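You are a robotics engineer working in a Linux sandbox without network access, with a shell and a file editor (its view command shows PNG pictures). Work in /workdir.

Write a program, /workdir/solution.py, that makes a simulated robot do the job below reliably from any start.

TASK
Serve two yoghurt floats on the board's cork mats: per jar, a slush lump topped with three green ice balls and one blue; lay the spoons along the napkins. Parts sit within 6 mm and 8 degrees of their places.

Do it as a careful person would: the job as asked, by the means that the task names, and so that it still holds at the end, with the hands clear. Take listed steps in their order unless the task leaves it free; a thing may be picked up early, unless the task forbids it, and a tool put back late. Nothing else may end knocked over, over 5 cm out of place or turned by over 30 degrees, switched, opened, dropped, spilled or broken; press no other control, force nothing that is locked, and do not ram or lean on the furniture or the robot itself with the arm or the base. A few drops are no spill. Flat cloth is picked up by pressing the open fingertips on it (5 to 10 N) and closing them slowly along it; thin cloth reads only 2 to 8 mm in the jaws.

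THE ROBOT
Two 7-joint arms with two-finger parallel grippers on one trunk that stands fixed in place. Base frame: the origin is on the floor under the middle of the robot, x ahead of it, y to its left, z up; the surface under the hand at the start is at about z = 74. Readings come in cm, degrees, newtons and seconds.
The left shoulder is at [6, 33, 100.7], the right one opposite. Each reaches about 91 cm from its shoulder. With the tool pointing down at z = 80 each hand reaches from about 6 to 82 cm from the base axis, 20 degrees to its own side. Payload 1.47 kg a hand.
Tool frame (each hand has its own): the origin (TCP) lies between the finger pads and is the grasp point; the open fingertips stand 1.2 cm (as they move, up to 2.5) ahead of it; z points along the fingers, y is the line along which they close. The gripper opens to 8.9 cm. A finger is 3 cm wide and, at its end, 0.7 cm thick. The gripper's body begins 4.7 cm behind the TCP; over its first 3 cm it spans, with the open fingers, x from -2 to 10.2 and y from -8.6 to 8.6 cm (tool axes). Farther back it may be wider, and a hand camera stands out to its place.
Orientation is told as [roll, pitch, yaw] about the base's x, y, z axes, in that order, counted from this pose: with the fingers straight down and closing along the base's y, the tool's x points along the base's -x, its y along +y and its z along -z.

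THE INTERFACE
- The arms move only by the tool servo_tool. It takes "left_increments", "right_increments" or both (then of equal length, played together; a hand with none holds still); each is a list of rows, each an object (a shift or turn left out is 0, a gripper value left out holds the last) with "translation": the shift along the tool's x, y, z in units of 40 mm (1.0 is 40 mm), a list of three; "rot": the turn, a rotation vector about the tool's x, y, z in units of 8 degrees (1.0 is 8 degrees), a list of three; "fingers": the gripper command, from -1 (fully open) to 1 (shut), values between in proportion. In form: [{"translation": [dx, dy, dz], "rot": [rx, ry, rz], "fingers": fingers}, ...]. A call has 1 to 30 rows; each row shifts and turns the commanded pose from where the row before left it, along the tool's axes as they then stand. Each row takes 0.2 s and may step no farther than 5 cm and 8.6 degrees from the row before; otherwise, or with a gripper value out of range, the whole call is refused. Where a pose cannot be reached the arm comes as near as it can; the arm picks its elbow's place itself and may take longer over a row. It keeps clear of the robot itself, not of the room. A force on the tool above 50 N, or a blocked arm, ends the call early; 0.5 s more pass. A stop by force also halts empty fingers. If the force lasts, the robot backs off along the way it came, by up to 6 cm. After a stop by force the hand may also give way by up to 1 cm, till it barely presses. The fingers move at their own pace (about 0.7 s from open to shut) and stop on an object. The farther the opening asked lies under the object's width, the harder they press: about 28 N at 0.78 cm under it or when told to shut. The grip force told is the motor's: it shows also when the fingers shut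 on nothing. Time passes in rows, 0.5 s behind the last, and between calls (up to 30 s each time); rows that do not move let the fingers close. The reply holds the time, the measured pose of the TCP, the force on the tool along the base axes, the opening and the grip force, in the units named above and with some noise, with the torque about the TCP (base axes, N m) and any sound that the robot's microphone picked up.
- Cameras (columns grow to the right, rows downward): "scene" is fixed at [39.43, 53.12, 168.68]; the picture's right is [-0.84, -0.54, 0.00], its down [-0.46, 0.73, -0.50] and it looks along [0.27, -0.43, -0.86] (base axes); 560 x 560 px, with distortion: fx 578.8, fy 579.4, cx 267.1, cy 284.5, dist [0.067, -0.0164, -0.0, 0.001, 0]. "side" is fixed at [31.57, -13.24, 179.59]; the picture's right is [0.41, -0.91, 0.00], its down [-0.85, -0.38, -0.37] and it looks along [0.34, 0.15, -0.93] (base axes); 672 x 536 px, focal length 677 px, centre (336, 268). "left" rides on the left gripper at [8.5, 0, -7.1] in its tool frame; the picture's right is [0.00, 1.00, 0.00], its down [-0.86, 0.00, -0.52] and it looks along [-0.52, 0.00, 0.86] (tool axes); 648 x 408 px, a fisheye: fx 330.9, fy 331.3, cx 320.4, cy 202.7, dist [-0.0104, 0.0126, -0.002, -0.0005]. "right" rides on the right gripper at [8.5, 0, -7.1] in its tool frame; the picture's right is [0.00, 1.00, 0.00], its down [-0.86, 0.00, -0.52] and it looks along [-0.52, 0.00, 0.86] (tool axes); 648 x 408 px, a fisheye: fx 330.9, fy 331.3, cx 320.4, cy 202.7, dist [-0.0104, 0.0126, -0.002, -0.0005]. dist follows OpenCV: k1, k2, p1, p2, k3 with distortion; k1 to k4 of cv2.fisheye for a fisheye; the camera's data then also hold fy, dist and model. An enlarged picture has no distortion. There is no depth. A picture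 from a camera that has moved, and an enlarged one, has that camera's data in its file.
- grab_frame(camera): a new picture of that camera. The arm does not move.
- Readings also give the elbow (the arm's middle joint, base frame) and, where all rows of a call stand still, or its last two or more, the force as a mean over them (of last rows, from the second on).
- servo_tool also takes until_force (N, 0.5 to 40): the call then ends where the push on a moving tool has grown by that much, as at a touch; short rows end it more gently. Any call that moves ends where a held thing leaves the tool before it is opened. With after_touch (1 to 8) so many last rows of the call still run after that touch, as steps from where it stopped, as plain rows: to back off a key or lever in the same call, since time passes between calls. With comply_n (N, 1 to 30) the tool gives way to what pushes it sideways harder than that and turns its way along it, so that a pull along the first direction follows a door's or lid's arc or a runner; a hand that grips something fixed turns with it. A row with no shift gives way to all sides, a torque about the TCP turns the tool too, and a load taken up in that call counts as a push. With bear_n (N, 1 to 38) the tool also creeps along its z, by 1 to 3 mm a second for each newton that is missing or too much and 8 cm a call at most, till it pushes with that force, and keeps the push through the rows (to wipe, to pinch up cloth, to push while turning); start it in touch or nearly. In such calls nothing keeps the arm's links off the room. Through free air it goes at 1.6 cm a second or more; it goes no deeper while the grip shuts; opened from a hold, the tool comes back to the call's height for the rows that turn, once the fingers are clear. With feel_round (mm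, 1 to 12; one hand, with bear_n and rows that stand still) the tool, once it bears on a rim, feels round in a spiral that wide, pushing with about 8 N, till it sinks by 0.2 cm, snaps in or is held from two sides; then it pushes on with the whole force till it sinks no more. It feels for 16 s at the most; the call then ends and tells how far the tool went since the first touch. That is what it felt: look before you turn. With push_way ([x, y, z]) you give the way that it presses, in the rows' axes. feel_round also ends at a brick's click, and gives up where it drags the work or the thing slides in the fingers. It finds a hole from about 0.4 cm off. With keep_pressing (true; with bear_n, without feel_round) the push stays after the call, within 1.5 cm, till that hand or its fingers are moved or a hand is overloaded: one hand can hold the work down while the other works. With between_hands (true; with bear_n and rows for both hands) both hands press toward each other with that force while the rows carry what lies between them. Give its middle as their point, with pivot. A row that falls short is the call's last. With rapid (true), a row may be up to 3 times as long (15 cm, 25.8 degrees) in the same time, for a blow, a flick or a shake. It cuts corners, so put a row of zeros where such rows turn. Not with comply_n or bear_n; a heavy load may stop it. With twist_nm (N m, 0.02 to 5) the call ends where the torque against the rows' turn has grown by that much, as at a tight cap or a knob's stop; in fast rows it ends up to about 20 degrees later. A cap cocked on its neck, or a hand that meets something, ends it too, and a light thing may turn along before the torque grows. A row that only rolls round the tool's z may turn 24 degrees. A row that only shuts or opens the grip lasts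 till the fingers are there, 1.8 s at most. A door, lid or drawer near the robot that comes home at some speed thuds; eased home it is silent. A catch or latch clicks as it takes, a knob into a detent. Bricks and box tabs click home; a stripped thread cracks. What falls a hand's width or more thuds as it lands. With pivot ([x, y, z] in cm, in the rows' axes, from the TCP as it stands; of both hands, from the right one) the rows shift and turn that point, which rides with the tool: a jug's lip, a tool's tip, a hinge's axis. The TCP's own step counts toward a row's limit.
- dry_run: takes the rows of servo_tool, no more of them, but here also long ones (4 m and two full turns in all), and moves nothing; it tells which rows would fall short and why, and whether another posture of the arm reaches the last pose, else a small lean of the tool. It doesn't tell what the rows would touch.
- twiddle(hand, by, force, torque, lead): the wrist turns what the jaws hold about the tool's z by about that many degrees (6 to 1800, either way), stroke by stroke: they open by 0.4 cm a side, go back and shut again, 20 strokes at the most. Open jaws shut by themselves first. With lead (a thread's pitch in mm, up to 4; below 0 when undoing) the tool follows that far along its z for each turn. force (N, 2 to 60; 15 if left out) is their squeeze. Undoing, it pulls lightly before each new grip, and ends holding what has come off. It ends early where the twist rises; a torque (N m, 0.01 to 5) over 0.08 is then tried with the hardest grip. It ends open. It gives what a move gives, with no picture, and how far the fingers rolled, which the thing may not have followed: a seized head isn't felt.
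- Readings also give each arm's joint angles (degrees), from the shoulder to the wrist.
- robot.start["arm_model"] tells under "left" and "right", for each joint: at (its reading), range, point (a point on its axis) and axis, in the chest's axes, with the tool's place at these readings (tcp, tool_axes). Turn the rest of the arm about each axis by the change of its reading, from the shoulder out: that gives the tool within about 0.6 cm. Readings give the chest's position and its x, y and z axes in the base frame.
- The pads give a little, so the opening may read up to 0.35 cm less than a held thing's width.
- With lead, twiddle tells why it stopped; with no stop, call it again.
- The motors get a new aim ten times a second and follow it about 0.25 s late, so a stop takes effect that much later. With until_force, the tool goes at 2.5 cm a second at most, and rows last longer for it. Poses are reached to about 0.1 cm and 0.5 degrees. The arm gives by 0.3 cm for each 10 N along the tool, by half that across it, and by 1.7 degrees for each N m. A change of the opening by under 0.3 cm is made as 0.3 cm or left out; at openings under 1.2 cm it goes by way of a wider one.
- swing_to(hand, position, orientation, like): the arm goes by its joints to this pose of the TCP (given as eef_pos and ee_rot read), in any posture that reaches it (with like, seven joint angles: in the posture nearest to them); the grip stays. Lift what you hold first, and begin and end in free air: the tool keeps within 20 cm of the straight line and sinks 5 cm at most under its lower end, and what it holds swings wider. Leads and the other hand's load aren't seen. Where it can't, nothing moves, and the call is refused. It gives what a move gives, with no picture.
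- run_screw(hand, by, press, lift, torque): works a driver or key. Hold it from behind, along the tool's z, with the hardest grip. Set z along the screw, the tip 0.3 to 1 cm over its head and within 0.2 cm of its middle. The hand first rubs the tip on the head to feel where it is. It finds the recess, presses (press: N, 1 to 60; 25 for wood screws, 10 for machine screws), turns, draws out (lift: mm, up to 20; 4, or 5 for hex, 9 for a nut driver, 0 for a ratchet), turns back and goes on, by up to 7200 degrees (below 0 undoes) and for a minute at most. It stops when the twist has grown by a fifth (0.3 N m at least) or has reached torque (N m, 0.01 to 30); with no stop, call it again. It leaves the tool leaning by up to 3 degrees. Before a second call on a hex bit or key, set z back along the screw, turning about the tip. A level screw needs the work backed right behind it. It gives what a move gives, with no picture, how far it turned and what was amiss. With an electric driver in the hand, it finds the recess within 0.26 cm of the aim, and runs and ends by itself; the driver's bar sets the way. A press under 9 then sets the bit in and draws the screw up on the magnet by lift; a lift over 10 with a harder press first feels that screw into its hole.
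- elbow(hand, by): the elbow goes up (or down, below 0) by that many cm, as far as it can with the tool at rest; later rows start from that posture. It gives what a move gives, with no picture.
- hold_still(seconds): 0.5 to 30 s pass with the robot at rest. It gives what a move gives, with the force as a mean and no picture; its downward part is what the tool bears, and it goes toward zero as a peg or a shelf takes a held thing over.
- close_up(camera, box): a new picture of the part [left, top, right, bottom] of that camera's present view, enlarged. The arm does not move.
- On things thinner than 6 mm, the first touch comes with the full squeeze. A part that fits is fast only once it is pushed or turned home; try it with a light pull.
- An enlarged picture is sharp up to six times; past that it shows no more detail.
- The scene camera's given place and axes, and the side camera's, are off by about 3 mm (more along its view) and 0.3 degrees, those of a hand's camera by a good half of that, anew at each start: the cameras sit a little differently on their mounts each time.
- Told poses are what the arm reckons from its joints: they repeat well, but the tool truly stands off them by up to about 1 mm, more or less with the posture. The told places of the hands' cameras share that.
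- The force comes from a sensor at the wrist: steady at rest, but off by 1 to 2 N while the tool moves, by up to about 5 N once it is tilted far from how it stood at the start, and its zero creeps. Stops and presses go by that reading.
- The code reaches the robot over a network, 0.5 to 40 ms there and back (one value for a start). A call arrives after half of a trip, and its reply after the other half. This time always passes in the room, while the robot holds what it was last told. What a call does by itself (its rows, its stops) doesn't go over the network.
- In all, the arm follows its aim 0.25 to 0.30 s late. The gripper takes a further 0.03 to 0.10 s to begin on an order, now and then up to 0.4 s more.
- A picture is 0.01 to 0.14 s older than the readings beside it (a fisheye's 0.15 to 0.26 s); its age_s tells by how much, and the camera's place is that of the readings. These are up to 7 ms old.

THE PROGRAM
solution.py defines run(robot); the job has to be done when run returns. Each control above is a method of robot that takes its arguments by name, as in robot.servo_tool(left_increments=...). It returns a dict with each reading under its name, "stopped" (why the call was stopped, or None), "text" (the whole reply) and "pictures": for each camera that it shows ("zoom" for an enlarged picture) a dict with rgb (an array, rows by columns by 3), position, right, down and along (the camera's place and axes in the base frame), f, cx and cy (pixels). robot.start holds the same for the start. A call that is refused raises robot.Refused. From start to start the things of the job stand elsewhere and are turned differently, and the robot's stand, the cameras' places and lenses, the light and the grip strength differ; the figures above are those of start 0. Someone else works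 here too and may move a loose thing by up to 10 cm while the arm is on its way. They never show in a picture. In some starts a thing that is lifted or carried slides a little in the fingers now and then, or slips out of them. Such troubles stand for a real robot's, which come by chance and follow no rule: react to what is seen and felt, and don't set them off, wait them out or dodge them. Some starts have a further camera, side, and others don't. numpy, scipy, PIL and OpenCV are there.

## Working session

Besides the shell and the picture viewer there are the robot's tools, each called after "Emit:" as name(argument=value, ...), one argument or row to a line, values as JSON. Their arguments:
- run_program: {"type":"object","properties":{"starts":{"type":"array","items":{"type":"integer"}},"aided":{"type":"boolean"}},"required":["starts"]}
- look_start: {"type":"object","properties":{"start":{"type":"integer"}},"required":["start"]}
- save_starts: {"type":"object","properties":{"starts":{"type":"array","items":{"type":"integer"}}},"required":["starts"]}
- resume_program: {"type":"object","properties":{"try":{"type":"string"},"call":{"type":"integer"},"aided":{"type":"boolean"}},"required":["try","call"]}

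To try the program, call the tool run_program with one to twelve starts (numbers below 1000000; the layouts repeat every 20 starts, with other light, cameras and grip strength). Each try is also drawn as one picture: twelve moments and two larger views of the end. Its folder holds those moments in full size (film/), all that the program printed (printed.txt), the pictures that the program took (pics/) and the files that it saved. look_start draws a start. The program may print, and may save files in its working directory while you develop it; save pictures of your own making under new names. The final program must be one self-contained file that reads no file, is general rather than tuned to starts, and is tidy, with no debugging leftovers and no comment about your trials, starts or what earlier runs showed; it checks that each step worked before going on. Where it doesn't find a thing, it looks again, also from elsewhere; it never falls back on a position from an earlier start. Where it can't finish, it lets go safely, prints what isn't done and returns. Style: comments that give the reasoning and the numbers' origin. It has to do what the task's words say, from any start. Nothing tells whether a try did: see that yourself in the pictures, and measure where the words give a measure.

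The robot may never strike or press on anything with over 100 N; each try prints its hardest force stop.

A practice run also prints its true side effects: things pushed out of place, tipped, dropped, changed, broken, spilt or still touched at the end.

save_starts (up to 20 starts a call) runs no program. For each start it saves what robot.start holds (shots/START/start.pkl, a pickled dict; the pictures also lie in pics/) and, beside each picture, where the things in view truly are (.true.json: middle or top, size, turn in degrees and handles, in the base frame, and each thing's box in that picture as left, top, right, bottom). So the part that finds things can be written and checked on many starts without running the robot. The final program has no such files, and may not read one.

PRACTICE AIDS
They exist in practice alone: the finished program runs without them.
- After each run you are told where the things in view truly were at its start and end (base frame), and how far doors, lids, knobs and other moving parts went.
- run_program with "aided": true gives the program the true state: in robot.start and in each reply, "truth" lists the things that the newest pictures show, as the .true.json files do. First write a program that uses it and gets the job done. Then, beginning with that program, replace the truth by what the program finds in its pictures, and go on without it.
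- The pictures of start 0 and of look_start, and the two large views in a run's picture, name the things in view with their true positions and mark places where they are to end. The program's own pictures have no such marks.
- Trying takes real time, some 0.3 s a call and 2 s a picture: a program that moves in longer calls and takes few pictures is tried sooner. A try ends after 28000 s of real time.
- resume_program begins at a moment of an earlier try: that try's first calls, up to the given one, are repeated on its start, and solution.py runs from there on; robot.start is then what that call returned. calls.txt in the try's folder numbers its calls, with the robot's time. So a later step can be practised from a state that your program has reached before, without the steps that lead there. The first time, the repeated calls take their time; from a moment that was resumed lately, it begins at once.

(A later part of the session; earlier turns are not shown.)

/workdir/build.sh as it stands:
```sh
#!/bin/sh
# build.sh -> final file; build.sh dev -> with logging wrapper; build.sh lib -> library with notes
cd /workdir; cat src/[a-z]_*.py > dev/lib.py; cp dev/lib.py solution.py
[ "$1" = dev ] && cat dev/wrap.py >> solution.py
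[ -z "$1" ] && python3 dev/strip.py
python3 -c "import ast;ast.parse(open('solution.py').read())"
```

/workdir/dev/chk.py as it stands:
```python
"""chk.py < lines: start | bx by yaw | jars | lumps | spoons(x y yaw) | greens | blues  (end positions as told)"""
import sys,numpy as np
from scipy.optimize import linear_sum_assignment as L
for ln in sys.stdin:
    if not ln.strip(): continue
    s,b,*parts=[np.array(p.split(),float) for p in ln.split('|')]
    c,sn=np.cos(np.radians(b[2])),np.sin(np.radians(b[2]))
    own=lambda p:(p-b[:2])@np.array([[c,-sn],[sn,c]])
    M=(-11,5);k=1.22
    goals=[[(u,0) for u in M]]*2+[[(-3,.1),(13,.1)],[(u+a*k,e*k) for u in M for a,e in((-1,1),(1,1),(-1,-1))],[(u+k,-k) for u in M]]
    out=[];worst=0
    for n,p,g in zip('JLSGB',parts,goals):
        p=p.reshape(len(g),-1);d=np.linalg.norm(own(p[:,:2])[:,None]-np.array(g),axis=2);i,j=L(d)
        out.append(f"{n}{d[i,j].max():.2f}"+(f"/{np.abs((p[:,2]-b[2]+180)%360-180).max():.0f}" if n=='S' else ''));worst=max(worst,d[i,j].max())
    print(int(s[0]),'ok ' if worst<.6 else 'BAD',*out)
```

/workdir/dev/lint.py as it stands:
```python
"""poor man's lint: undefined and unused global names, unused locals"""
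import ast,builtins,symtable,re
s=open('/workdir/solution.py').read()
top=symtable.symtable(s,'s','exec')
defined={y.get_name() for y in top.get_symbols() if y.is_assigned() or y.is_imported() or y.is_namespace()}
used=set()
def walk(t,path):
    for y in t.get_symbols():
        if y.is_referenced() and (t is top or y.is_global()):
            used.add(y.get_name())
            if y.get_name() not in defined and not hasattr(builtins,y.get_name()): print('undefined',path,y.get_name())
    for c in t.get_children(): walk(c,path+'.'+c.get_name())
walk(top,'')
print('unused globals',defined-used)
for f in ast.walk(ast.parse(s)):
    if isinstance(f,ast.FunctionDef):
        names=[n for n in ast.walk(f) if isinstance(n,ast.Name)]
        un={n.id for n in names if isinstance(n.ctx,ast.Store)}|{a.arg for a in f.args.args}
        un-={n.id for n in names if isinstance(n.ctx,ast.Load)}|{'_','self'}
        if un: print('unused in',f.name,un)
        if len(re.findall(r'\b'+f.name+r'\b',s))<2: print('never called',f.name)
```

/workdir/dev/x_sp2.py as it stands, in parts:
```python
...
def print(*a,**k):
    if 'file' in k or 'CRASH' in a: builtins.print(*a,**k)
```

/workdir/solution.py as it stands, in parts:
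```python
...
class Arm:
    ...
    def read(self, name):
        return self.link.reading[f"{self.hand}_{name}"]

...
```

Emit:
run_program(
  starts=[4210,4211,4212,4213,4214,4215,4216,4217,4218,4219],
)

```text
start 4210: the program ran to its end; ended at 965 s after 646 calls; force stops 0; side effects: none; picture: runs/092_start4210/film.png
truly, at the start (base frame, cm): serving board middle [45.7, 7.6, 74.9], turned 162.0 degrees; glass jar middle [64.9, 31.0, 78.6], turned -108.0 degrees; slush lump middle [48.6, 40.3, 75.7], turned -89.0 degrees; float spoon middle [71.0, -20.9, 76.1], turned -108.0 degrees; green ice ball middle [77.7, -9.9, 75.2], turned -34.0 degrees; green ice ball middle [58.8, -7.6, 75.2], turned -159.0 degrees; green ice ball middle [50.6, -39.2, 75.2], turned 55.0 degrees; blue ice ball middle [69.2, -2.5, 75.2], turned 178.0 degrees; glass jar middle [72.3, 15.6, 78.6], turned 160.0 degrees; slush lump middle [48.7, 32.3, 75.7], turned -89.0 degrees; float spoon middle [69.4, -25.8, 76.1], turned -108.0 degrees; green ice ball middle [49.1, -7.8, 75.2], turned 8.0 degrees; green ice ball middle [72.5, -7.8, 75.2], turned -36.0 degrees; green ice ball middle [78.0, -32.6, 75.2], turned 129.0 degrees; blue ice ball middle [70.5, -14.0, 75.2], turned 167.0 degrees; ice ball mould middle [55.5, -24.0, 74.4], turned -90.0 degrees
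truly, at the end (base frame, cm): serving board middle [45.7, 7.5, 74.9], turned 162.0 degrees; glass jar middle [56.1, 4.2, 79.8], turned -138.0 degrees; slush lump middle [56.1, 4.3, 79.9], turned -169.0 degrees; float spoon middle [48.4, 6.6, 76.2], turned 163.0 degrees; green ice ball middle [42.9, 9.8, 82.4], turned 21.0 degrees; green ice ball middle [57.7, 5.0, 82.4], turned -131.0 degrees; green ice ball middle [54.4, 3.3, 82.4], turned 103.0 degrees; blue ice ball middle [40.4, 10.5, 82.4], turned -167.0 degrees; glass jar middle [41.0, 9.1, 79.8], turned 144.0 degrees; slush lump middle [41.0, 9.1, 79.9], turned -117.0 degrees; float spoon middle [33.2, 11.5, 76.2], turned 162.0 degrees; green ice ball middle [57.0, 2.5, 82.4], turned 23.0 degrees; green ice ball middle [42.0, 7.3, 82.4], turned -5.0 degrees; green ice ball middle [39.4, 8.0, 82.4], turned 178.0 degrees; blue ice ball middle [55.5, 5.8, 82.4], turned -177.0 degrees; slush dish middle [48.6, 36.3, 74.4], turned -89.0 degrees
Both floats are served.

start 4211: the program ran to its end; ended at 982 s after 665 calls; force stops 0; side effects: none; picture: runs/092_start4211/film.png
truly, at the start (base frame, cm): serving board middle [69.4, 17.4, 74.9], turned -84.0 degrees; glass jar middle [52.7, 23.5, 78.6], turned -166.0 degrees; slush lump middle [53.4, 51.0, 75.7], turned -59.0 degrees; float spoon middle [80.8, -5.4, 76.1], turned -75.0 degrees; green ice ball middle [69.1, -3.5, 75.2], turned 161.0 degrees; green ice ball middle [47.1, -22.6, 75.2], turned 86.0 degrees; green ice ball middle [41.4, -27.9, 75.2], turned -56.0 degrees; blue ice ball middle [36.3, -7.7, 75.2], turned 85.0 degrees; glass jar middle [78.3, 53.2, 78.6], turned 117.0 degrees; slush lump middle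 [57.5, 44.1, 75.7], turned -59.0 degrees; float spoon middle [82.1, -10.4, 76.1], turned -75.0 degrees; green ice ball middle [73.1, -25.3, 75.2], turned 169.0 degrees; green ice ball middle [47.8, 14.2, 75.2], turned 138.0 degrees; green ice ball middle [41.2, 7.6, 75.2], turned 51.0 degrees; blue ice ball middle [49.0, 8.7, 75.2], turned -100.0 degrees; ice ball mould middle [55.5, -14.0, 74.4], turned -90.0 degrees
truly, at the end (base frame, cm): serving board middle [69.4, 17.4, 74.9], turned -84.0 degrees; glass jar middle [68.2, 28.3, 79.8], turned -151.0 degrees; slush lump middle [69.7, 12.3, 79.9], turned -93.0 degrees; float spoon middle [70.8, 4.4, 76.2], turned -84.0 degrees; green ice ball middle [71.2, 11.2, 82.4], turned 172.0 degrees; green ice ball middle [70.9, 13.9, 82.4], turned 72.0 degrees; green ice ball middle [66.8, 29.4, 82.4], turned 6.0 degrees; blue ice ball middle [68.6, 11.1, 82.4], turned 130.0 degrees; glass jar middle [69.7, 12.3, 79.8], turned 86.0 degrees; slush lump middle [68.0, 28.3, 79.9], turned -38.0 degrees; float spoon middle [69.2, 20.4, 76.2], turned -84.0 degrees; green ice ball middle [68.4, 13.4, 82.4], turned -150.0 degrees; green ice ball middle [69.6, 27.2, 82.4], turned 180.0 degrees; green ice ball middle [69.2, 29.6, 82.4], turned 79.0 degrees; blue ice ball middle [67.2, 27.0, 82.4], turned -69.0 degrees; slush dish middle [55.4, 47.6, 74.4], turned -59.0 degrees
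Both floats are served.

start 4212: the program ran to its end; ended at 939 s after 628 calls; force stops 0; side effects: none; picture: runs/092_start4212/film.png
truly, at the start (base frame, cm): serving board middle [57.4, 9.2, 74.9], turned -89.0 degrees; glass jar middle [69.5, 44.5, 78.6], turned 18.0 degrees; slush lump middle [51.1, 41.1, 75.7], turned -77.0 degrees; float spoon middle [74.1, -18.0, 76.1], turned -100.0 degrees; green ice ball middle [50.3, -38.1, 75.2], turned 30.0 degrees; green ice ball middle [45.1, 2.3, 75.2], turned -161.0 degrees; green ice ball middle [35.6, -14.0, 75.2], turned -80.0 degrees; blue ice ball middle [46.5, -8.2, 75.2], turned 145.0 degrees; glass jar middle [76.6, 8.4, 78.6], turned 176.0 degrees; slush lump middle [52.9, 33.3, 75.7], turned -77.0 degrees; float spoon middle [73.2, -23.1, 76.1], turned -100.0 degrees; green ice ball middle [69.3, 4.1, 75.2], turned 179.0 degrees; green ice ball middle [38.6, 9.1, 75.2], turned -172.0 degrees; green ice ball middle [74.9, -7.1, 75.2], turned 71.0 degrees; blue ice ball middle [41.9, -20.0, 75.2], turned 99.0 degrees; slush dish middle [52.0, 37.2, 74.4], turned -77.0 degrees
truly, at the end (base frame, cm): serving board middle [57.4, 9.2, 74.9], turned -89.0 degrees; glass jar middle [57.3, 20.2, 79.8], turned -12.0 degrees; slush lump middle [57.4, 4.2, 79.9], turned -116.0 degrees; float spoon middle [57.9, -3.8, 76.2], turned -89.0 degrees; green ice ball middle [58.8, 5.7, 82.4], turned 55.0 degrees; green ice ball middle [56.0, 21.4, 82.4], turned -130.0 degrees; green ice ball middle [58.4, 21.5, 82.4], turned -35.0 degrees; blue ice ball middle [56.3, 3.1, 82.4], turned 145.0 degrees; glass jar middle [57.5, 4.3, 79.8], turned 161.0 degrees; slush lump middle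 [57.1, 20.4, 79.9], turned -53.0 degrees; float spoon middle [57.5, 12.3, 76.2], turned -89.0 degrees; green ice ball middle [58.8, 3.1, 82.4], turned 154.0 degrees; green ice ball middle [58.6, 19.0, 82.4], turned -149.0 degrees; green ice ball middle [56.1, 5.7, 82.4], turned 79.0 degrees; blue ice ball middle [56.1, 18.9, 82.4], turned 144.0 degrees; slush dish middle [52.0, 37.2, 74.4], turned -77.0 degrees
Both floats are served.

start 4213: the program ran to its end; ended at 948 s after 654 calls; force stops 0; side effects: none; picture: runs/092_start4213/film.png
truly, at the start (base frame, cm): serving board middle [62.4, 3.9, 74.9], turned -84.0 degrees; glass jar middle [76.4, 41.9, 78.6], turned 97.0 degrees; slush lump middle [44.4, 35.1, 75.7], turned -76.0 degrees; float spoon middle [71.1, -21.4, 76.1], turned -90.0 degrees; green ice ball middle [77.7, 10.8, 75.2], turned -175.0 degrees; green ice ball middle [46.6, 9.1, 75.2], turned 91.0 degrees; green ice ball middle [66.1, -32.6, 75.2], turned -20.0 degrees; blue ice ball middle [76.4, -8.0, 75.2], turned -89.0 degrees; glass jar middle [69.7, 27.4, 78.6], turned 7.0 degrees; slush lump middle [46.4, 27.3, 75.7], turned -76.0 degrees; float spoon middle [71.1, -26.6, 76.1], turned -90.0 degrees; green ice ball middle [44.4, -3.2, 75.2], turned 63.0 degrees; green ice ball middle [75.0, -16.0, 75.2], turned 109.0 degrees; green ice ball middle [77.5, 0.8, 75.2], turned 55.0 degrees; blue ice ball middle [84.5, -25.3, 75.2], turned -120.0 degrees; slush dish middle [45.4, 31.2, 74.4], turned -76.0 degrees
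truly, at the end (base frame, cm): serving board middle [62.5, 3.9, 74.9], turned -84.0 degrees; glass jar middle [63.0, -1.2, 79.8], turned 67.0 degrees; slush lump middle [63.0, -1.2, 79.9], turned -119.0 degrees; float spoon middle [62.3, 7.0, 76.2], turned -84.0 degrees; green ice ball middle [60.0, 16.2, 82.4], turned 180.0 degrees; green ice ball middle [62.6, 16.3, 82.4], turned 108.0 degrees; green ice ball middle [64.1, 0.2, 82.4], turned 6.0 degrees; blue ice ball middle [60.4, 13.6, 82.4], turned -58.0 degrees; glass jar middle [61.4, 14.9, 79.8], turned -12.0 degrees; slush lump middle [61.2, 14.8, 79.9], turned -16.0 degrees; float spoon middle [63.9, -9.1, 76.2], turned -84.0 degrees; green ice ball middle [62.7, 13.8, 82.4], turned 90.0 degrees; green ice ball middle [64.4, -2.3, 82.4], turned 71.0 degrees; green ice ball middle [61.5, 0.1, 82.4], turned 46.0 degrees; blue ice ball middle [61.8, -2.5, 82.4], turned -90.0 degrees; slush dish middle [45.4, 31.2, 74.4], turned -76.0 degrees
Both floats are served.

start 4214: the program ran to its end; ended at 932 s after 631 calls; force stops 0; side effects: none; picture: runs/092_start4214/film.png
truly, at the start (base frame, cm): serving board middle [56.5, 8.9, 74.9], turned 0.0 degrees; glass jar middle [72.3, 36.0, 78.6], turned -90.0 degrees; slush lump middle [58.6, 30.6, 75.7], turned -82.0 degrees; float spoon middle [77.5, -26.5, 76.1], turned -77.0 degrees; green ice ball middle [63.7, -9.4, 75.2], turned -178.0 degrees; green ice ball middle [37.0, -38.3, 75.2], turned 30.0 degrees; green ice ball middle [76.3, -20.1, 75.2], turned 32.0 degrees; blue ice ball middle [38.2, -32.8, 75.2], turned 59.0 degrees; glass jar middle [78.6, 23.4, 78.6], turned 50.0 degrees; slush lump middle [59.8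, 22.7, 75.7], turned -82.0 degrees; float spoon middle [78.7, -31.5, 76.1], turned -77.0 degrees; green ice ball middle [80.2, -8.7, 75.2], turned -130.0 degrees; green ice ball middle [69.8, -42.5, 75.2], turned -46.0 degrees; green ice ball middle [52.6, -40.0, 75.2], turned -51.0 degrees; blue ice ball middle [78.8, -3.7, 75.2], turned 67.0 degrees; ice ball mould middle [60.5, -29.0, 74.4], turned -90.0 degrees
truly, at the end (base frame, cm): serving board middle [56.5, 8.9, 74.9], turned 0.0 degrees; glass jar middle [45.5, 8.8, 79.8], turned -120.0 degrees; slush lump middle [61.4, 8.8, 79.9], turned -107.0 degrees; float spoon middle [69.6, 9.2, 76.2], turned 0.0 degrees; green ice ball middle [46.7, 10.2, 82.4], turned -148.0 degrees; green ice ball middle [60.1, 10.3, 82.4], turned 93.0 degrees; green ice ball middle [62.7, 10.4, 82.4], turned 40.0 degrees; blue ice ball middle [46.6, 7.8, 82.4], turned 89.0 degrees; glass jar middle [61.5, 8.9, 79.8], turned 20.0 degrees; slush lump middle [45.4, 8.8, 79.9], turned -82.0 degrees; float spoon middle [53.5, 9.1, 76.2], turned 1.0 degrees; green ice ball middle [60.0, 7.6, 82.4], turned -112.0 degrees; green ice ball middle [44.3, 10.2, 82.4], turned 18.0 degrees; green ice ball middle [44.1, 7.5, 82.4], turned -10.0 degrees; blue ice ball middle [62.5, 7.7, 82.4], turned 84.0 degrees; ice ball mould middle [60.5, -29.0, 74.4], turned -90.0 degrees
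Both floats are served.

start 4215: the program ran to its end; ended at 974 s after 650 calls; force stops 0; side effects: none; picture: runs/092_start4215/film.png
truly, at the start (base frame, cm): serving board middle [49.3, 8.9, 74.9], turned 0.0 degrees; glass jar middle [75.4, 11.9, 78.6], turned -124.0 degrees; slush lump middle [49.7, 34.0, 75.7], turned -92.0 degrees; float spoon middle [74.4, -25.3, 76.1], turned -84.0 degrees; green ice ball middle [43.9, -34.7, 75.2], turned -177.0 degrees; green ice ball middle [61.6, -3.0, 75.2], turned -167.0 degrees; green ice ball middle [57.3, -15.8, 75.2], turned -176.0 degrees; blue ice ball middle [39.8, -18.6, 75.2], turned -88.0 degrees; glass jar middle [76.6, -11.9, 78.6], turned 58.0 degrees; slush lump middle [49.5, 26.0, 75.7], turned -92.0 degrees; float spoon middle [75.0, -30.4, 76.1], turned -84.0 degrees; green ice ball middle [50.3, -9.2, 75.2], turned -11.0 degrees; green ice ball middle [62.8, -12.8, 75.2], turned -153.0 degrees; green ice ball middle [47.6, -41.5, 75.2], turned -50.0 degrees; blue ice ball middle [67.5, -13.1, 75.2], turned 12.0 degrees; slush dish middle [49.6, 30.0, 74.4], turned -92.0 degrees
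truly, at the end (base frame, cm): serving board middle [49.3, 8.9, 74.9], turned 0.0 degrees; glass jar middle [38.3, 9.0, 79.8], turned -138.0 degrees; slush lump middle [54.2, 8.9, 79.9], turned -120.0 degrees; float spoon middle [46.3, 9.2, 76.2], turned 0.0 degrees; green ice ball middle [36.8, 7.7, 82.4], turned -125.0 degrees; green ice ball middle [37.0, 10.4, 82.4], turned -139.0 degrees; green ice ball middle [53.1, 7.8, 82.4], turned -126.0 degrees; blue ice ball middle [55.5, 7.8, 82.4], turned -57.0 degrees; glass jar middle [54.3, 8.9, 79.8], turned 88.0 degrees; float spoon middle [62.4, 8.9, 76.2], turned -1.0 degrees; green ice ball middle [39.6, 10.2, 82.4], turned 7.0 degrees; green ice ball middle [55.6, 10.4, 82.4], turned -129.0 degrees; green ice ball middle [52.9, 10.4, 82.4], turned 11.0 degrees; blue ice ball middle [39.4, 7.9, 82.4], turned 42.0 degrees; slush dish middle [49.6, 30.0, 74.4], turned -92.0 degrees; ice ball mould middle [55.5, -29.0, 74.4], turned -90.0 degrees
Both floats are served.

start 4216: the program ran to its end; ended at 1011 s after 652 calls; force stops 0; side effects: none; picture: runs/092_start4216/film.png
truly, at the start (base frame, cm): serving board middle [68.3, 15.8, 74.9], turned 99.0 degrees; glass jar middle [44.8, 20.2, 78.6], turned 125.0 degrees; slush lump middle [56.4, 50.4, 75.7], turned -101.0 degrees; float spoon middle [75.3, -12.2, 76.1], turned -99.0 degrees; green ice ball middle [81.6, 7.4, 75.2], turned 65.0 degrees; green ice ball middle [41.7, -17.7, 75.2], turned 72.0 degrees; green ice ball middle [84.3, -6.8, 75.2], turned -112.0 degrees; blue ice ball middle [49.8, 1.8, 75.2], turned -23.0 degrees; glass jar middle [76.1, 42.6, 78.6], turned 10.0 degrees; slush lump middle [55.0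, 42.5, 75.7], turned -101.0 degrees; float spoon middle [74.5, -17.4, 76.1], turned -99.0 degrees; green ice ball middle [51.6, -17.8, 75.2], turned 46.0 degrees; green ice ball middle [51.5, -24.5, 75.2], turned -35.0 degrees; green ice ball middle [69.9, -28.0, 75.2], turned -143.0 degrees; blue ice ball middle [78.1, -4.5, 75.2], turned 21.0 degrees; ice ball mould middle [60.5, -14.0, 74.4], turned -90.0 degrees
truly, at the end (base frame, cm): serving board middle [68.3, 15.8, 74.9], turned 99.0 degrees; glass jar middle [70.1, 4.8, 79.8], turned 109.0 degrees; slush lump middle [70.0, 4.9, 79.9], turned -150.0 degrees; float spoon middle [68.6, 12.7, 76.2], turned 99.0 degrees; green ice ball middle [69.0, 19.3, 82.4], turned 107.0 degrees; green ice ball middle [69.0, 3.2, 82.4], turned 104.0 degrees; green ice ball middle [66.2, 21.7, 82.4], turned -82.0 degrees; blue ice ball middle [71.1, 6.2, 82.4], turned -7.0 degrees; glass jar middle [67.6, 20.6, 79.8], turned -20.0 degrees; slush lump middle [67.6, 20.6, 79.9], turned -132.0 degrees; float spoon middle [65.9, 28.5, 76.2], turned 99.0 degrees; green ice ball middle [68.5, 5.9, 82.4], turned 34.0 degrees; green ice ball middle [66.4, 19.0, 82.4], turned -2.0 degrees; green ice ball middle [71.6, 3.6, 82.4], turned -117.0 degrees; blue ice ball middle [68.5, 21.9, 82.4], turned 9.0 degrees; slush dish middle [55.7, 46.5, 74.4], turned -101.0 degrees
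Both floats are served.

start 4217: the program ran to its end; ended at 1068 s after 716 calls; force stops 0; side effects: none; picture: runs/092_start4217/film.png
truly, at the start (base frame, cm): serving board middle [64.3, -7.0, 74.9], turned 5.0 degrees; glass jar middle [83.3, 30.5, 78.6], turned 162.0 degrees; slush lump middle [47.5, 26.6, 75.7], turned -51.0 degrees; float spoon middle [71.2, -31.0, 76.1], turned -110.0 degrees; green ice ball middle [77.1, -43.6, 75.2], turned -101.0 degrees; green ice ball middle [62.1, -45.6, 75.2], turned -14.0 degrees; green ice ball middle [53.1, -35.2, 75.7], turned -86.0 degrees; blue ice ball middle [78.9, -22.0, 75.2], turned -140.0 degrees; glass jar middle [76.1, 11.4, 78.6], turned 36.0 degrees; slush lump middle [52.6, 20.4, 75.7], turned -51.0 degrees; float spoon middle [69.4, -35.9, 76.1], turned -110.0 degrees; green ice ball middle [39.4, -35.2, 75.2], turned 41.0 degrees; green ice ball middle [66.8, -20.7, 75.2], turned -18.0 degrees; green ice ball middle [35.9, -45.2, 75.2], turned 19.0 degrees; blue ice ball middle [33.9, -27.9, 75.2], turned 107.0 degrees; ice ball mould middle [55.6, -33.1, 74.4], turned -90.0 degrees
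truly, at the end (base frame, cm): serving board middle [64.3, -7.0, 74.9], turned 5.0 degrees; glass jar middle [69.4, -6.5, 79.8], turned 132.0 degrees; slush lump middle [69.2, -6.4, 79.9], turned -83.0 degrees; float spoon middle [61.3, -7.2, 76.2], turned 6.0 degrees; green ice ball middle [70.2, -5.1, 82.4], turned -59.0 degrees; green ice ball middle [67.9, -5.3, 82.4], turned 60.0 degrees; green ice ball middle [68.2, -7.8, 82.4], turned -71.0 degrees; blue ice ball middle [70.5, -7.5, 82.4], turned -140.0 degrees; glass jar middle [53.4, -8.1, 79.8], turned 6.0 degrees; slush lump middle [53.2, -8.0, 79.9], turned -70.0 degrees; float spoon middle [77.4, -5.7, 76.2], turned 5.0 degrees; green ice ball middle [54.5, -6.6, 82.4], turned 71.0 degrees; green ice ball middle [52.1, -6.9, 82.4], turned -5.0 degrees; green ice ball middle [52.1, -9.3, 82.4], turned 76.0 degrees; blue ice ball middle [54.6, -8.9, 82.4], turned 122.0 degrees; ice ball mould middle [55.6, -33.1, 74.4], turned -90.0 degrees
Both floats are served.

start 4218: the program ran to its end; ended at 1119 s after 731 calls; force stops 0; side effects: none; picture: runs/092_start4218/film.png
truly, at the start (base frame, cm): serving board middle [57.0, 5.5, 74.9], turned -87.0 degrees; glass jar middle [71.5, 3.5, 78.6], turned -80.0 degrees; slush lump middle [41.4, 31.4, 75.7], turned -100.0 degrees; float spoon middle [71.3, -19.8, 76.1], turned -88.0 degrees; green ice ball middle [43.4, -2.7, 75.2], turned -40.0 degrees; green ice ball middle [72.1, -32.9, 75.2], turned -99.0 degrees; green ice ball middle [66.6, -34.8, 75.2], turned -61.0 degrees; blue ice ball middle [32.8, -21.2, 75.2], turned 44.0 degrees; glass jar middle [62.9, 34.2, 78.6], turned -17.0 degrees; slush lump middle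 [40.0, 23.5, 75.7], turned -100.0 degrees; float spoon middle [71.5, -25.0, 76.1], turned -88.0 degrees; green ice ball middle [47.5, -38.8, 75.2], turned -39.0 degrees; green ice ball middle [72.9, -4.7, 75.2], turned -137.0 degrees; green ice ball middle [68.0, -6.1, 75.2], turned -91.0 degrees; blue ice ball middle [34.4, -9.1, 75.2], turned 145.0 degrees; slush dish middle [40.7, 27.4, 74.4], turned -100.0 degrees
truly, at the end (base frame, cm): serving board middle [57.0, 5.5, 74.9], turned -87.0 degrees; glass jar middle [57.2, 0.5, 79.8], turned -94.0 degrees; slush lump middle [57.2, 0.7, 79.9], turned -126.0 degrees; float spoon middle [57.1, 8.6, 76.2], turned -87.0 degrees; green ice ball middle [57.4, 17.9, 82.4], turned -11.0 degrees; green ice ball middle [57.7, 15.4, 82.4], turned -58.0 degrees; green ice ball middle [55.0, 17.8, 82.4], turned -9.0 degrees; blue ice ball middle [55.2, 15.3, 82.4], turned 88.0 degrees; glass jar middle [56.4, 16.6, 79.8], turned -33.0 degrees; slush lump middle [56.4, 16.6, 79.9], turned -65.0 degrees; float spoon middle [57.7, -7.3, 76.2], turned -87.0 degrees; green ice ball middle [58.4, 1.8, 82.4], turned 6.0 degrees; green ice ball middle [55.9, 1.7, 82.4], turned -140.0 degrees; green ice ball middle [58.5, -0.6, 82.4], turned -64.0 degrees; blue ice ball middle [56.1, -0.6, 82.4], turned 130.0 degrees; slush dish middle [40.7, 27.4, 74.4], turned -100.0 degrees
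Looking again: the jar is not where it was.
Both floats are served.

start 4219: the program ran to its end; ended at 1135 s after 748 calls; force stops 0; side effects: none; picture: runs/092_start4219/film.png
truly, at the start (base frame, cm): serving board middle [41.1, -2.3, 74.9], turned -169.0 degrees; glass jar middle [66.2, 17.9, 78.6], turned -3.0 degrees; slush lump middle [57.1, 36.9, 75.7], turned -80.0 degrees; float spoon middle [71.1, -29.7, 76.1], turned -99.0 degrees; green ice ball middle [34.7, -35.7, 75.2], turned 11.0 degrees; green ice ball middle [76.1, -41.5, 75.2], turned 136.0 degrees; green ice ball middle [67.5, -10.8, 75.2], turned -176.0 degrees; blue ice ball middle [36.7, -22.7, 75.2], turned -46.0 degrees; glass jar middle [71.3, -2.8, 78.6], turned 92.0 degrees; slush lump middle [58.4, 29.0, 75.7], turned -80.0 degrees; float spoon middle [70.3, -34.8, 76.1], turned -99.0 degrees; green ice ball middle [60.0, -43.7, 75.2], turned 134.0 degrees; green ice ball middle [38.2, -16.7, 75.2], turned -1.0 degrees; green ice ball middle [66.4, -42.4, 75.2], turned 51.0 degrees; blue ice ball middle [45.9, -34.8, 75.2], turned 29.0 degrees; slush dish middle [57.7, 33.0, 74.4], turned -80.0 degrees
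truly, at the end (base frame, cm): serving board middle [41.1, -2.3, 74.9], turned -169.0 degrees; glass jar middle [51.9, -0.4, 79.8], turned -17.0 degrees; slush lump middle [36.3, -3.2, 79.9], turned -123.0 degrees; float spoon middle [43.9, -2.0, 76.2], turned -170.0 degrees; green ice ball middle [37.5, -1.7, 82.4], turned 27.0 degrees; green ice ball middle [35.2, -4.9, 82.4], turned -135.0 degrees; green ice ball middle [53.2, 1.2, 82.4], turned -139.0 degrees; blue ice ball middle [50.4, 0.6, 82.4], turned -14.0 degrees; glass jar middle [36.2, -3.2, 79.8], turned 107.0 degrees; slush lump middle [51.8, -0.4, 79.9], turned -110.0 degrees; float spoon middle [28.3, -4.8, 76.2], turned -169.0 degrees; green ice ball middle [50.9, -2.1, 82.4], turned 139.0 degrees; green ice ball middle [53.4, -1.5, 82.4], turned -12.0 degrees; green ice ball middle [37.7, -4.4, 82.4], turned 113.0 degrees; blue ice ball middle [35.0, -2.3, 82.4], turned 75.0 degrees; slush dish middle [57.7, 33.0, 74.4], turned -80.0 degrees
Both floats are served.
```

```bash
cd /workdir; python3 dev/chk.py <<'EOF'
4210|45.7 7.5 162|56.1 4.2 41.0 9.1|56.1 4.3 41.0 9.1|48.4 6.6 163 33.2 11.5 162|42.9 9.8 57.7 5.0 54.4 3.3 57.0 2.5 42.0 7.3 39.4 8.0|40.4 10.5 55.5 5.8
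4211|69.4 17.4 -84|68.2 28.3 69.7 12.3|69.7 12.3 68.0 28.3|70.8 4.4 -84 69.2 20.4 -84|71.2 11.2 70.9 13.9 66.8 29.4 68.4 13.4 69.6 27.2 69.2 29.6|68.6 11.1 67.2 27.0
4212|57.4 9.2 -89|57.3 20.2 57.5 4.3|57.4 4.2 57.1 20.4|57.9 -3.8 -89 57.5 12.3 -89|58.8 5.7 56.0 21.4 58.4 21.5 58.8 3.1 58.6 19.0 56.1 5.7|56.3 3.1 56.1 18.9
4213|62.5 3.9 -84|63.0 -1.2 61.4 14.9|63.0 -1.2 61.2 14.8|62.3 7.0 -84 63.9 -9.1 -84|60.0 16.2 62.6 16.3 64.1 0.2 62.7 13.8 64.4 -2.3 61.5 0.1|60.4 13.6 61.8 -2.5
4214|56.5 8.9 0|45.5 8.8 61.5 8.9|61.4 8.8 45.4 8.8|69.6 9.2 0 53.5 9.1 1|46.7 10.2 60.1 10.3 62.7 10.4 60.0 7.6 44.3 10.2 44.1 7.5|46.6 7.8 62.5 7.7
4215|49.3 8.9 0|38.3 9.0 54.3 8.9|54.2 8.9 38.3 8.9|46.3 9.2 0 62.4 8.9 -1|36.8 7.7 37.0 10.4 53.1 7.8 39.6 10.2 55.6 10.4 52.9 10.4|55.5 7.8 39.4 7.9
4216|68.3 15.8 99|70.1 4.8 67.6 20.6|70.0 4.9 67.6 20.6|68.6 12.7 99 65.9 28.5 99|69.0 19.3 69.0 3.2 66.2 21.7 68.5 5.9 66.4 19.0 71.6 3.6|71.1 6.2 68.5 21.9
4217|64.3 -7.0 5|69.4 -6.5 53.4 -8.1|69.2 -6.4 53.2 -8.0|61.3 -7.2 6 77.4 -5.7 5|70.2 -5.1 67.9 -5.3 68.2 -7.8 54.5 -6.6 52.1 -6.9 52.1 -9.3|70.5 -7.5 54.6 -8.9
4218|57.0 5.5 -87|57.2 0.5 56.4 16.6|57.2 0.7 56.4 16.6|57.1 8.6 -87 57.7 -7.3 -87|57.4 17.9 57.7 15.4 55.0 17.8 58.4 1.8 55.9 1.7 58.5 -0.6|55.2 15.3 56.1 -0.6
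4219|41.1 -2.3 -169|51.9 -0.4 36.2 -3.2|36.3 -3.2 51.8 -0.4|43.9 -2.0 -170 28.3 -4.8 -169|37.5 -1.7 35.2 -4.9 53.2 1.2 50.9 -2.1 53.4 -1.5 37.7 -4.4|50.4 0.6 35.0 -2.3
EOF
echo "4215 first jar's lump (not in the end list; own measurement):"; grep "stock" runs/092_start4215/notes.txt | head -4 | cut -c1-120
cd dev; python3 lumpsheet.py <<'EOF'
092_start4210 56.1 4.3 41.0 9.1
092_start4211 69.7 12.3 68.0 28.3
092_start4212 57.4 4.2 57.1 20.4
092_start4213 63.0 -1.2 61.2 14.8
092_start4214 61.4 8.8 45.4 8.8
092_start4215 54.2 8.9 38.3 8.9
092_start4216 70.0 4.9 67.6 20.6
092_start4217 69.2 -6.4 53.2 -8.0
092_start4218 57.2 0.7 56.4 16.6
092_start4219 36.3 -3.2 51.8 -0.4
EOF
cd ..; grep -h "survey" runs/092_*/notes.txt | sed 's/.*\] \[/[/' | sort | uniq -c; grep -c "short:" runs/092_*/notes.txt | tr '\n' ' '; grep -h "topple" runs/09[02]_*/notes.txt | wc -l
```

```text
4210 ok  J0.12 L0.21 S0.17/1 G0.42 B0.25
4211 ok  J0.26 L0.26 S0.10/0 G0.21 B0.24
4212 ok  J0.10 L0.23 S0.17/0 G0.33 B0.14
4213 ok  J0.13 L0.16 S0.11/0 G0.27 B0.17
4214 ok  J0.10 L0.14 S0.22/1 G0.29 B0.22
4215 ok  J0.10 L0.10 S0.20/1 G0.33 B0.25
4216 ok  J0.16 L0.16 S0.30/0 G0.43 B0.24
4217 ok  J0.15 L0.18 S0.17/1 G0.24 B0.20
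4218 ok  J0.12 L0.20 S0.19/0 G0.22 B0.18
4219 ok  J0.20 L0.22 S0.24/1 G0.47 B0.24
4215 first jar's lump (not in the end list; own measurement):
[22 t214] stock [-0.02  0.35] off 0.36 []
[23 t237] stock [-0.09  0.1 ] off 0.14 []
[27 t275] stock [-0.67  0.03] off 0.67 []
[28 t297] stock [-0.1  -0.05] off 0.11 []
     11 [2, 2, 6, 2, 2]
runs/092_start4210/notes.txt:0 runs/092_start4211/notes.txt:0 runs/092_start4212/notes.txt:0 runs/092_start4213/notes.txt:0 runs/092_start4214/notes.txt:0 runs/092_start4215/notes.txt:0 runs/092_start4216/notes.txt:0 runs/092_start4217/notes.txt:0 runs/092_start4218/notes.txt:0 runs/092_start4219/notes.txt:0 2
```

View /tmp/a.png

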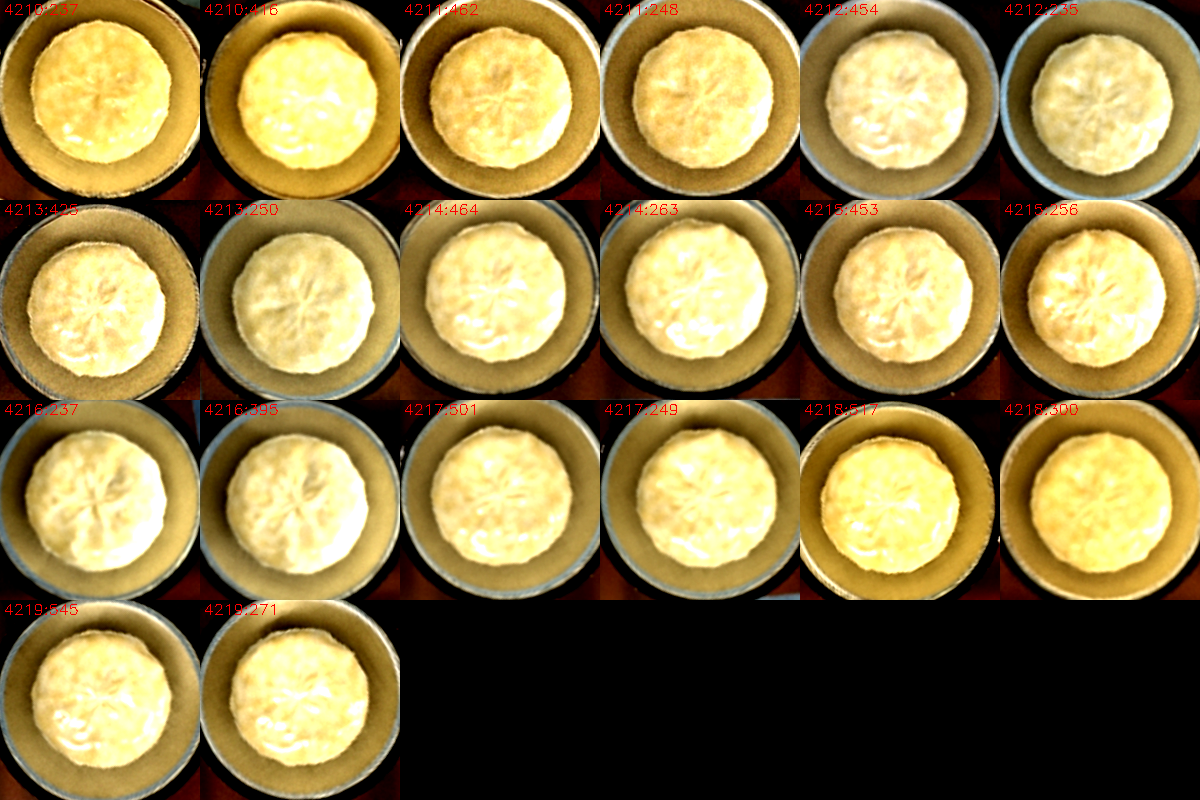

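```bash
cd /workdir
./build.sh; cp -r src src_092; cmp solution.py dev/solution_092.py; python3 dev/lint.py; awk 'length>100' solution.py; grep -n "note\|\.last\b\|truth\|open(\|print(\|^import\|^from" solution.py; wc -l solution.py; grep -n -i "#.*\(start [0-9]\|trial\|earlier\|run [0-9]\|debug\|todo\)" solution.py; python3 - <<'EOF'
import ast
src=open('/workdir/solution.py').read()
t=ast.parse(src)
for f in ast.walk(t):
    if isinstance(f,ast.FunctionDef):
        st={n.id for n in ast.walk(f) if isinstance(n,ast.Name) and isinstance(n.ctx,ast.Store)}
        ld={n.id for n in ast.walk(f) if isinstance(n,ast.Name) and isinstance(n.ctx,ast.Load)}
        if st-ld-{'_'}: print(f.name,st-ld)
EOF
```

```text
unused globals {'run'}
unused in jar {'view'}
unused in spoon {'view'}
unused in board {'view'}
unused in rest {'view'}
unused in card {'view'}
unused in outline {'view'}
7:import contextlib
8:import itertools
9:from dataclasses import dataclass
11:import cv2
12:import numpy as np
13:from scipy import ndimage, optimize
14:from scipy.spatial.transform import Rotation
2209:                print(f"Looking again: {trouble}.")
2218:        print("Not done: " + ", ".join(names) if names else "Both floats are served.")
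2222 solution.py
```

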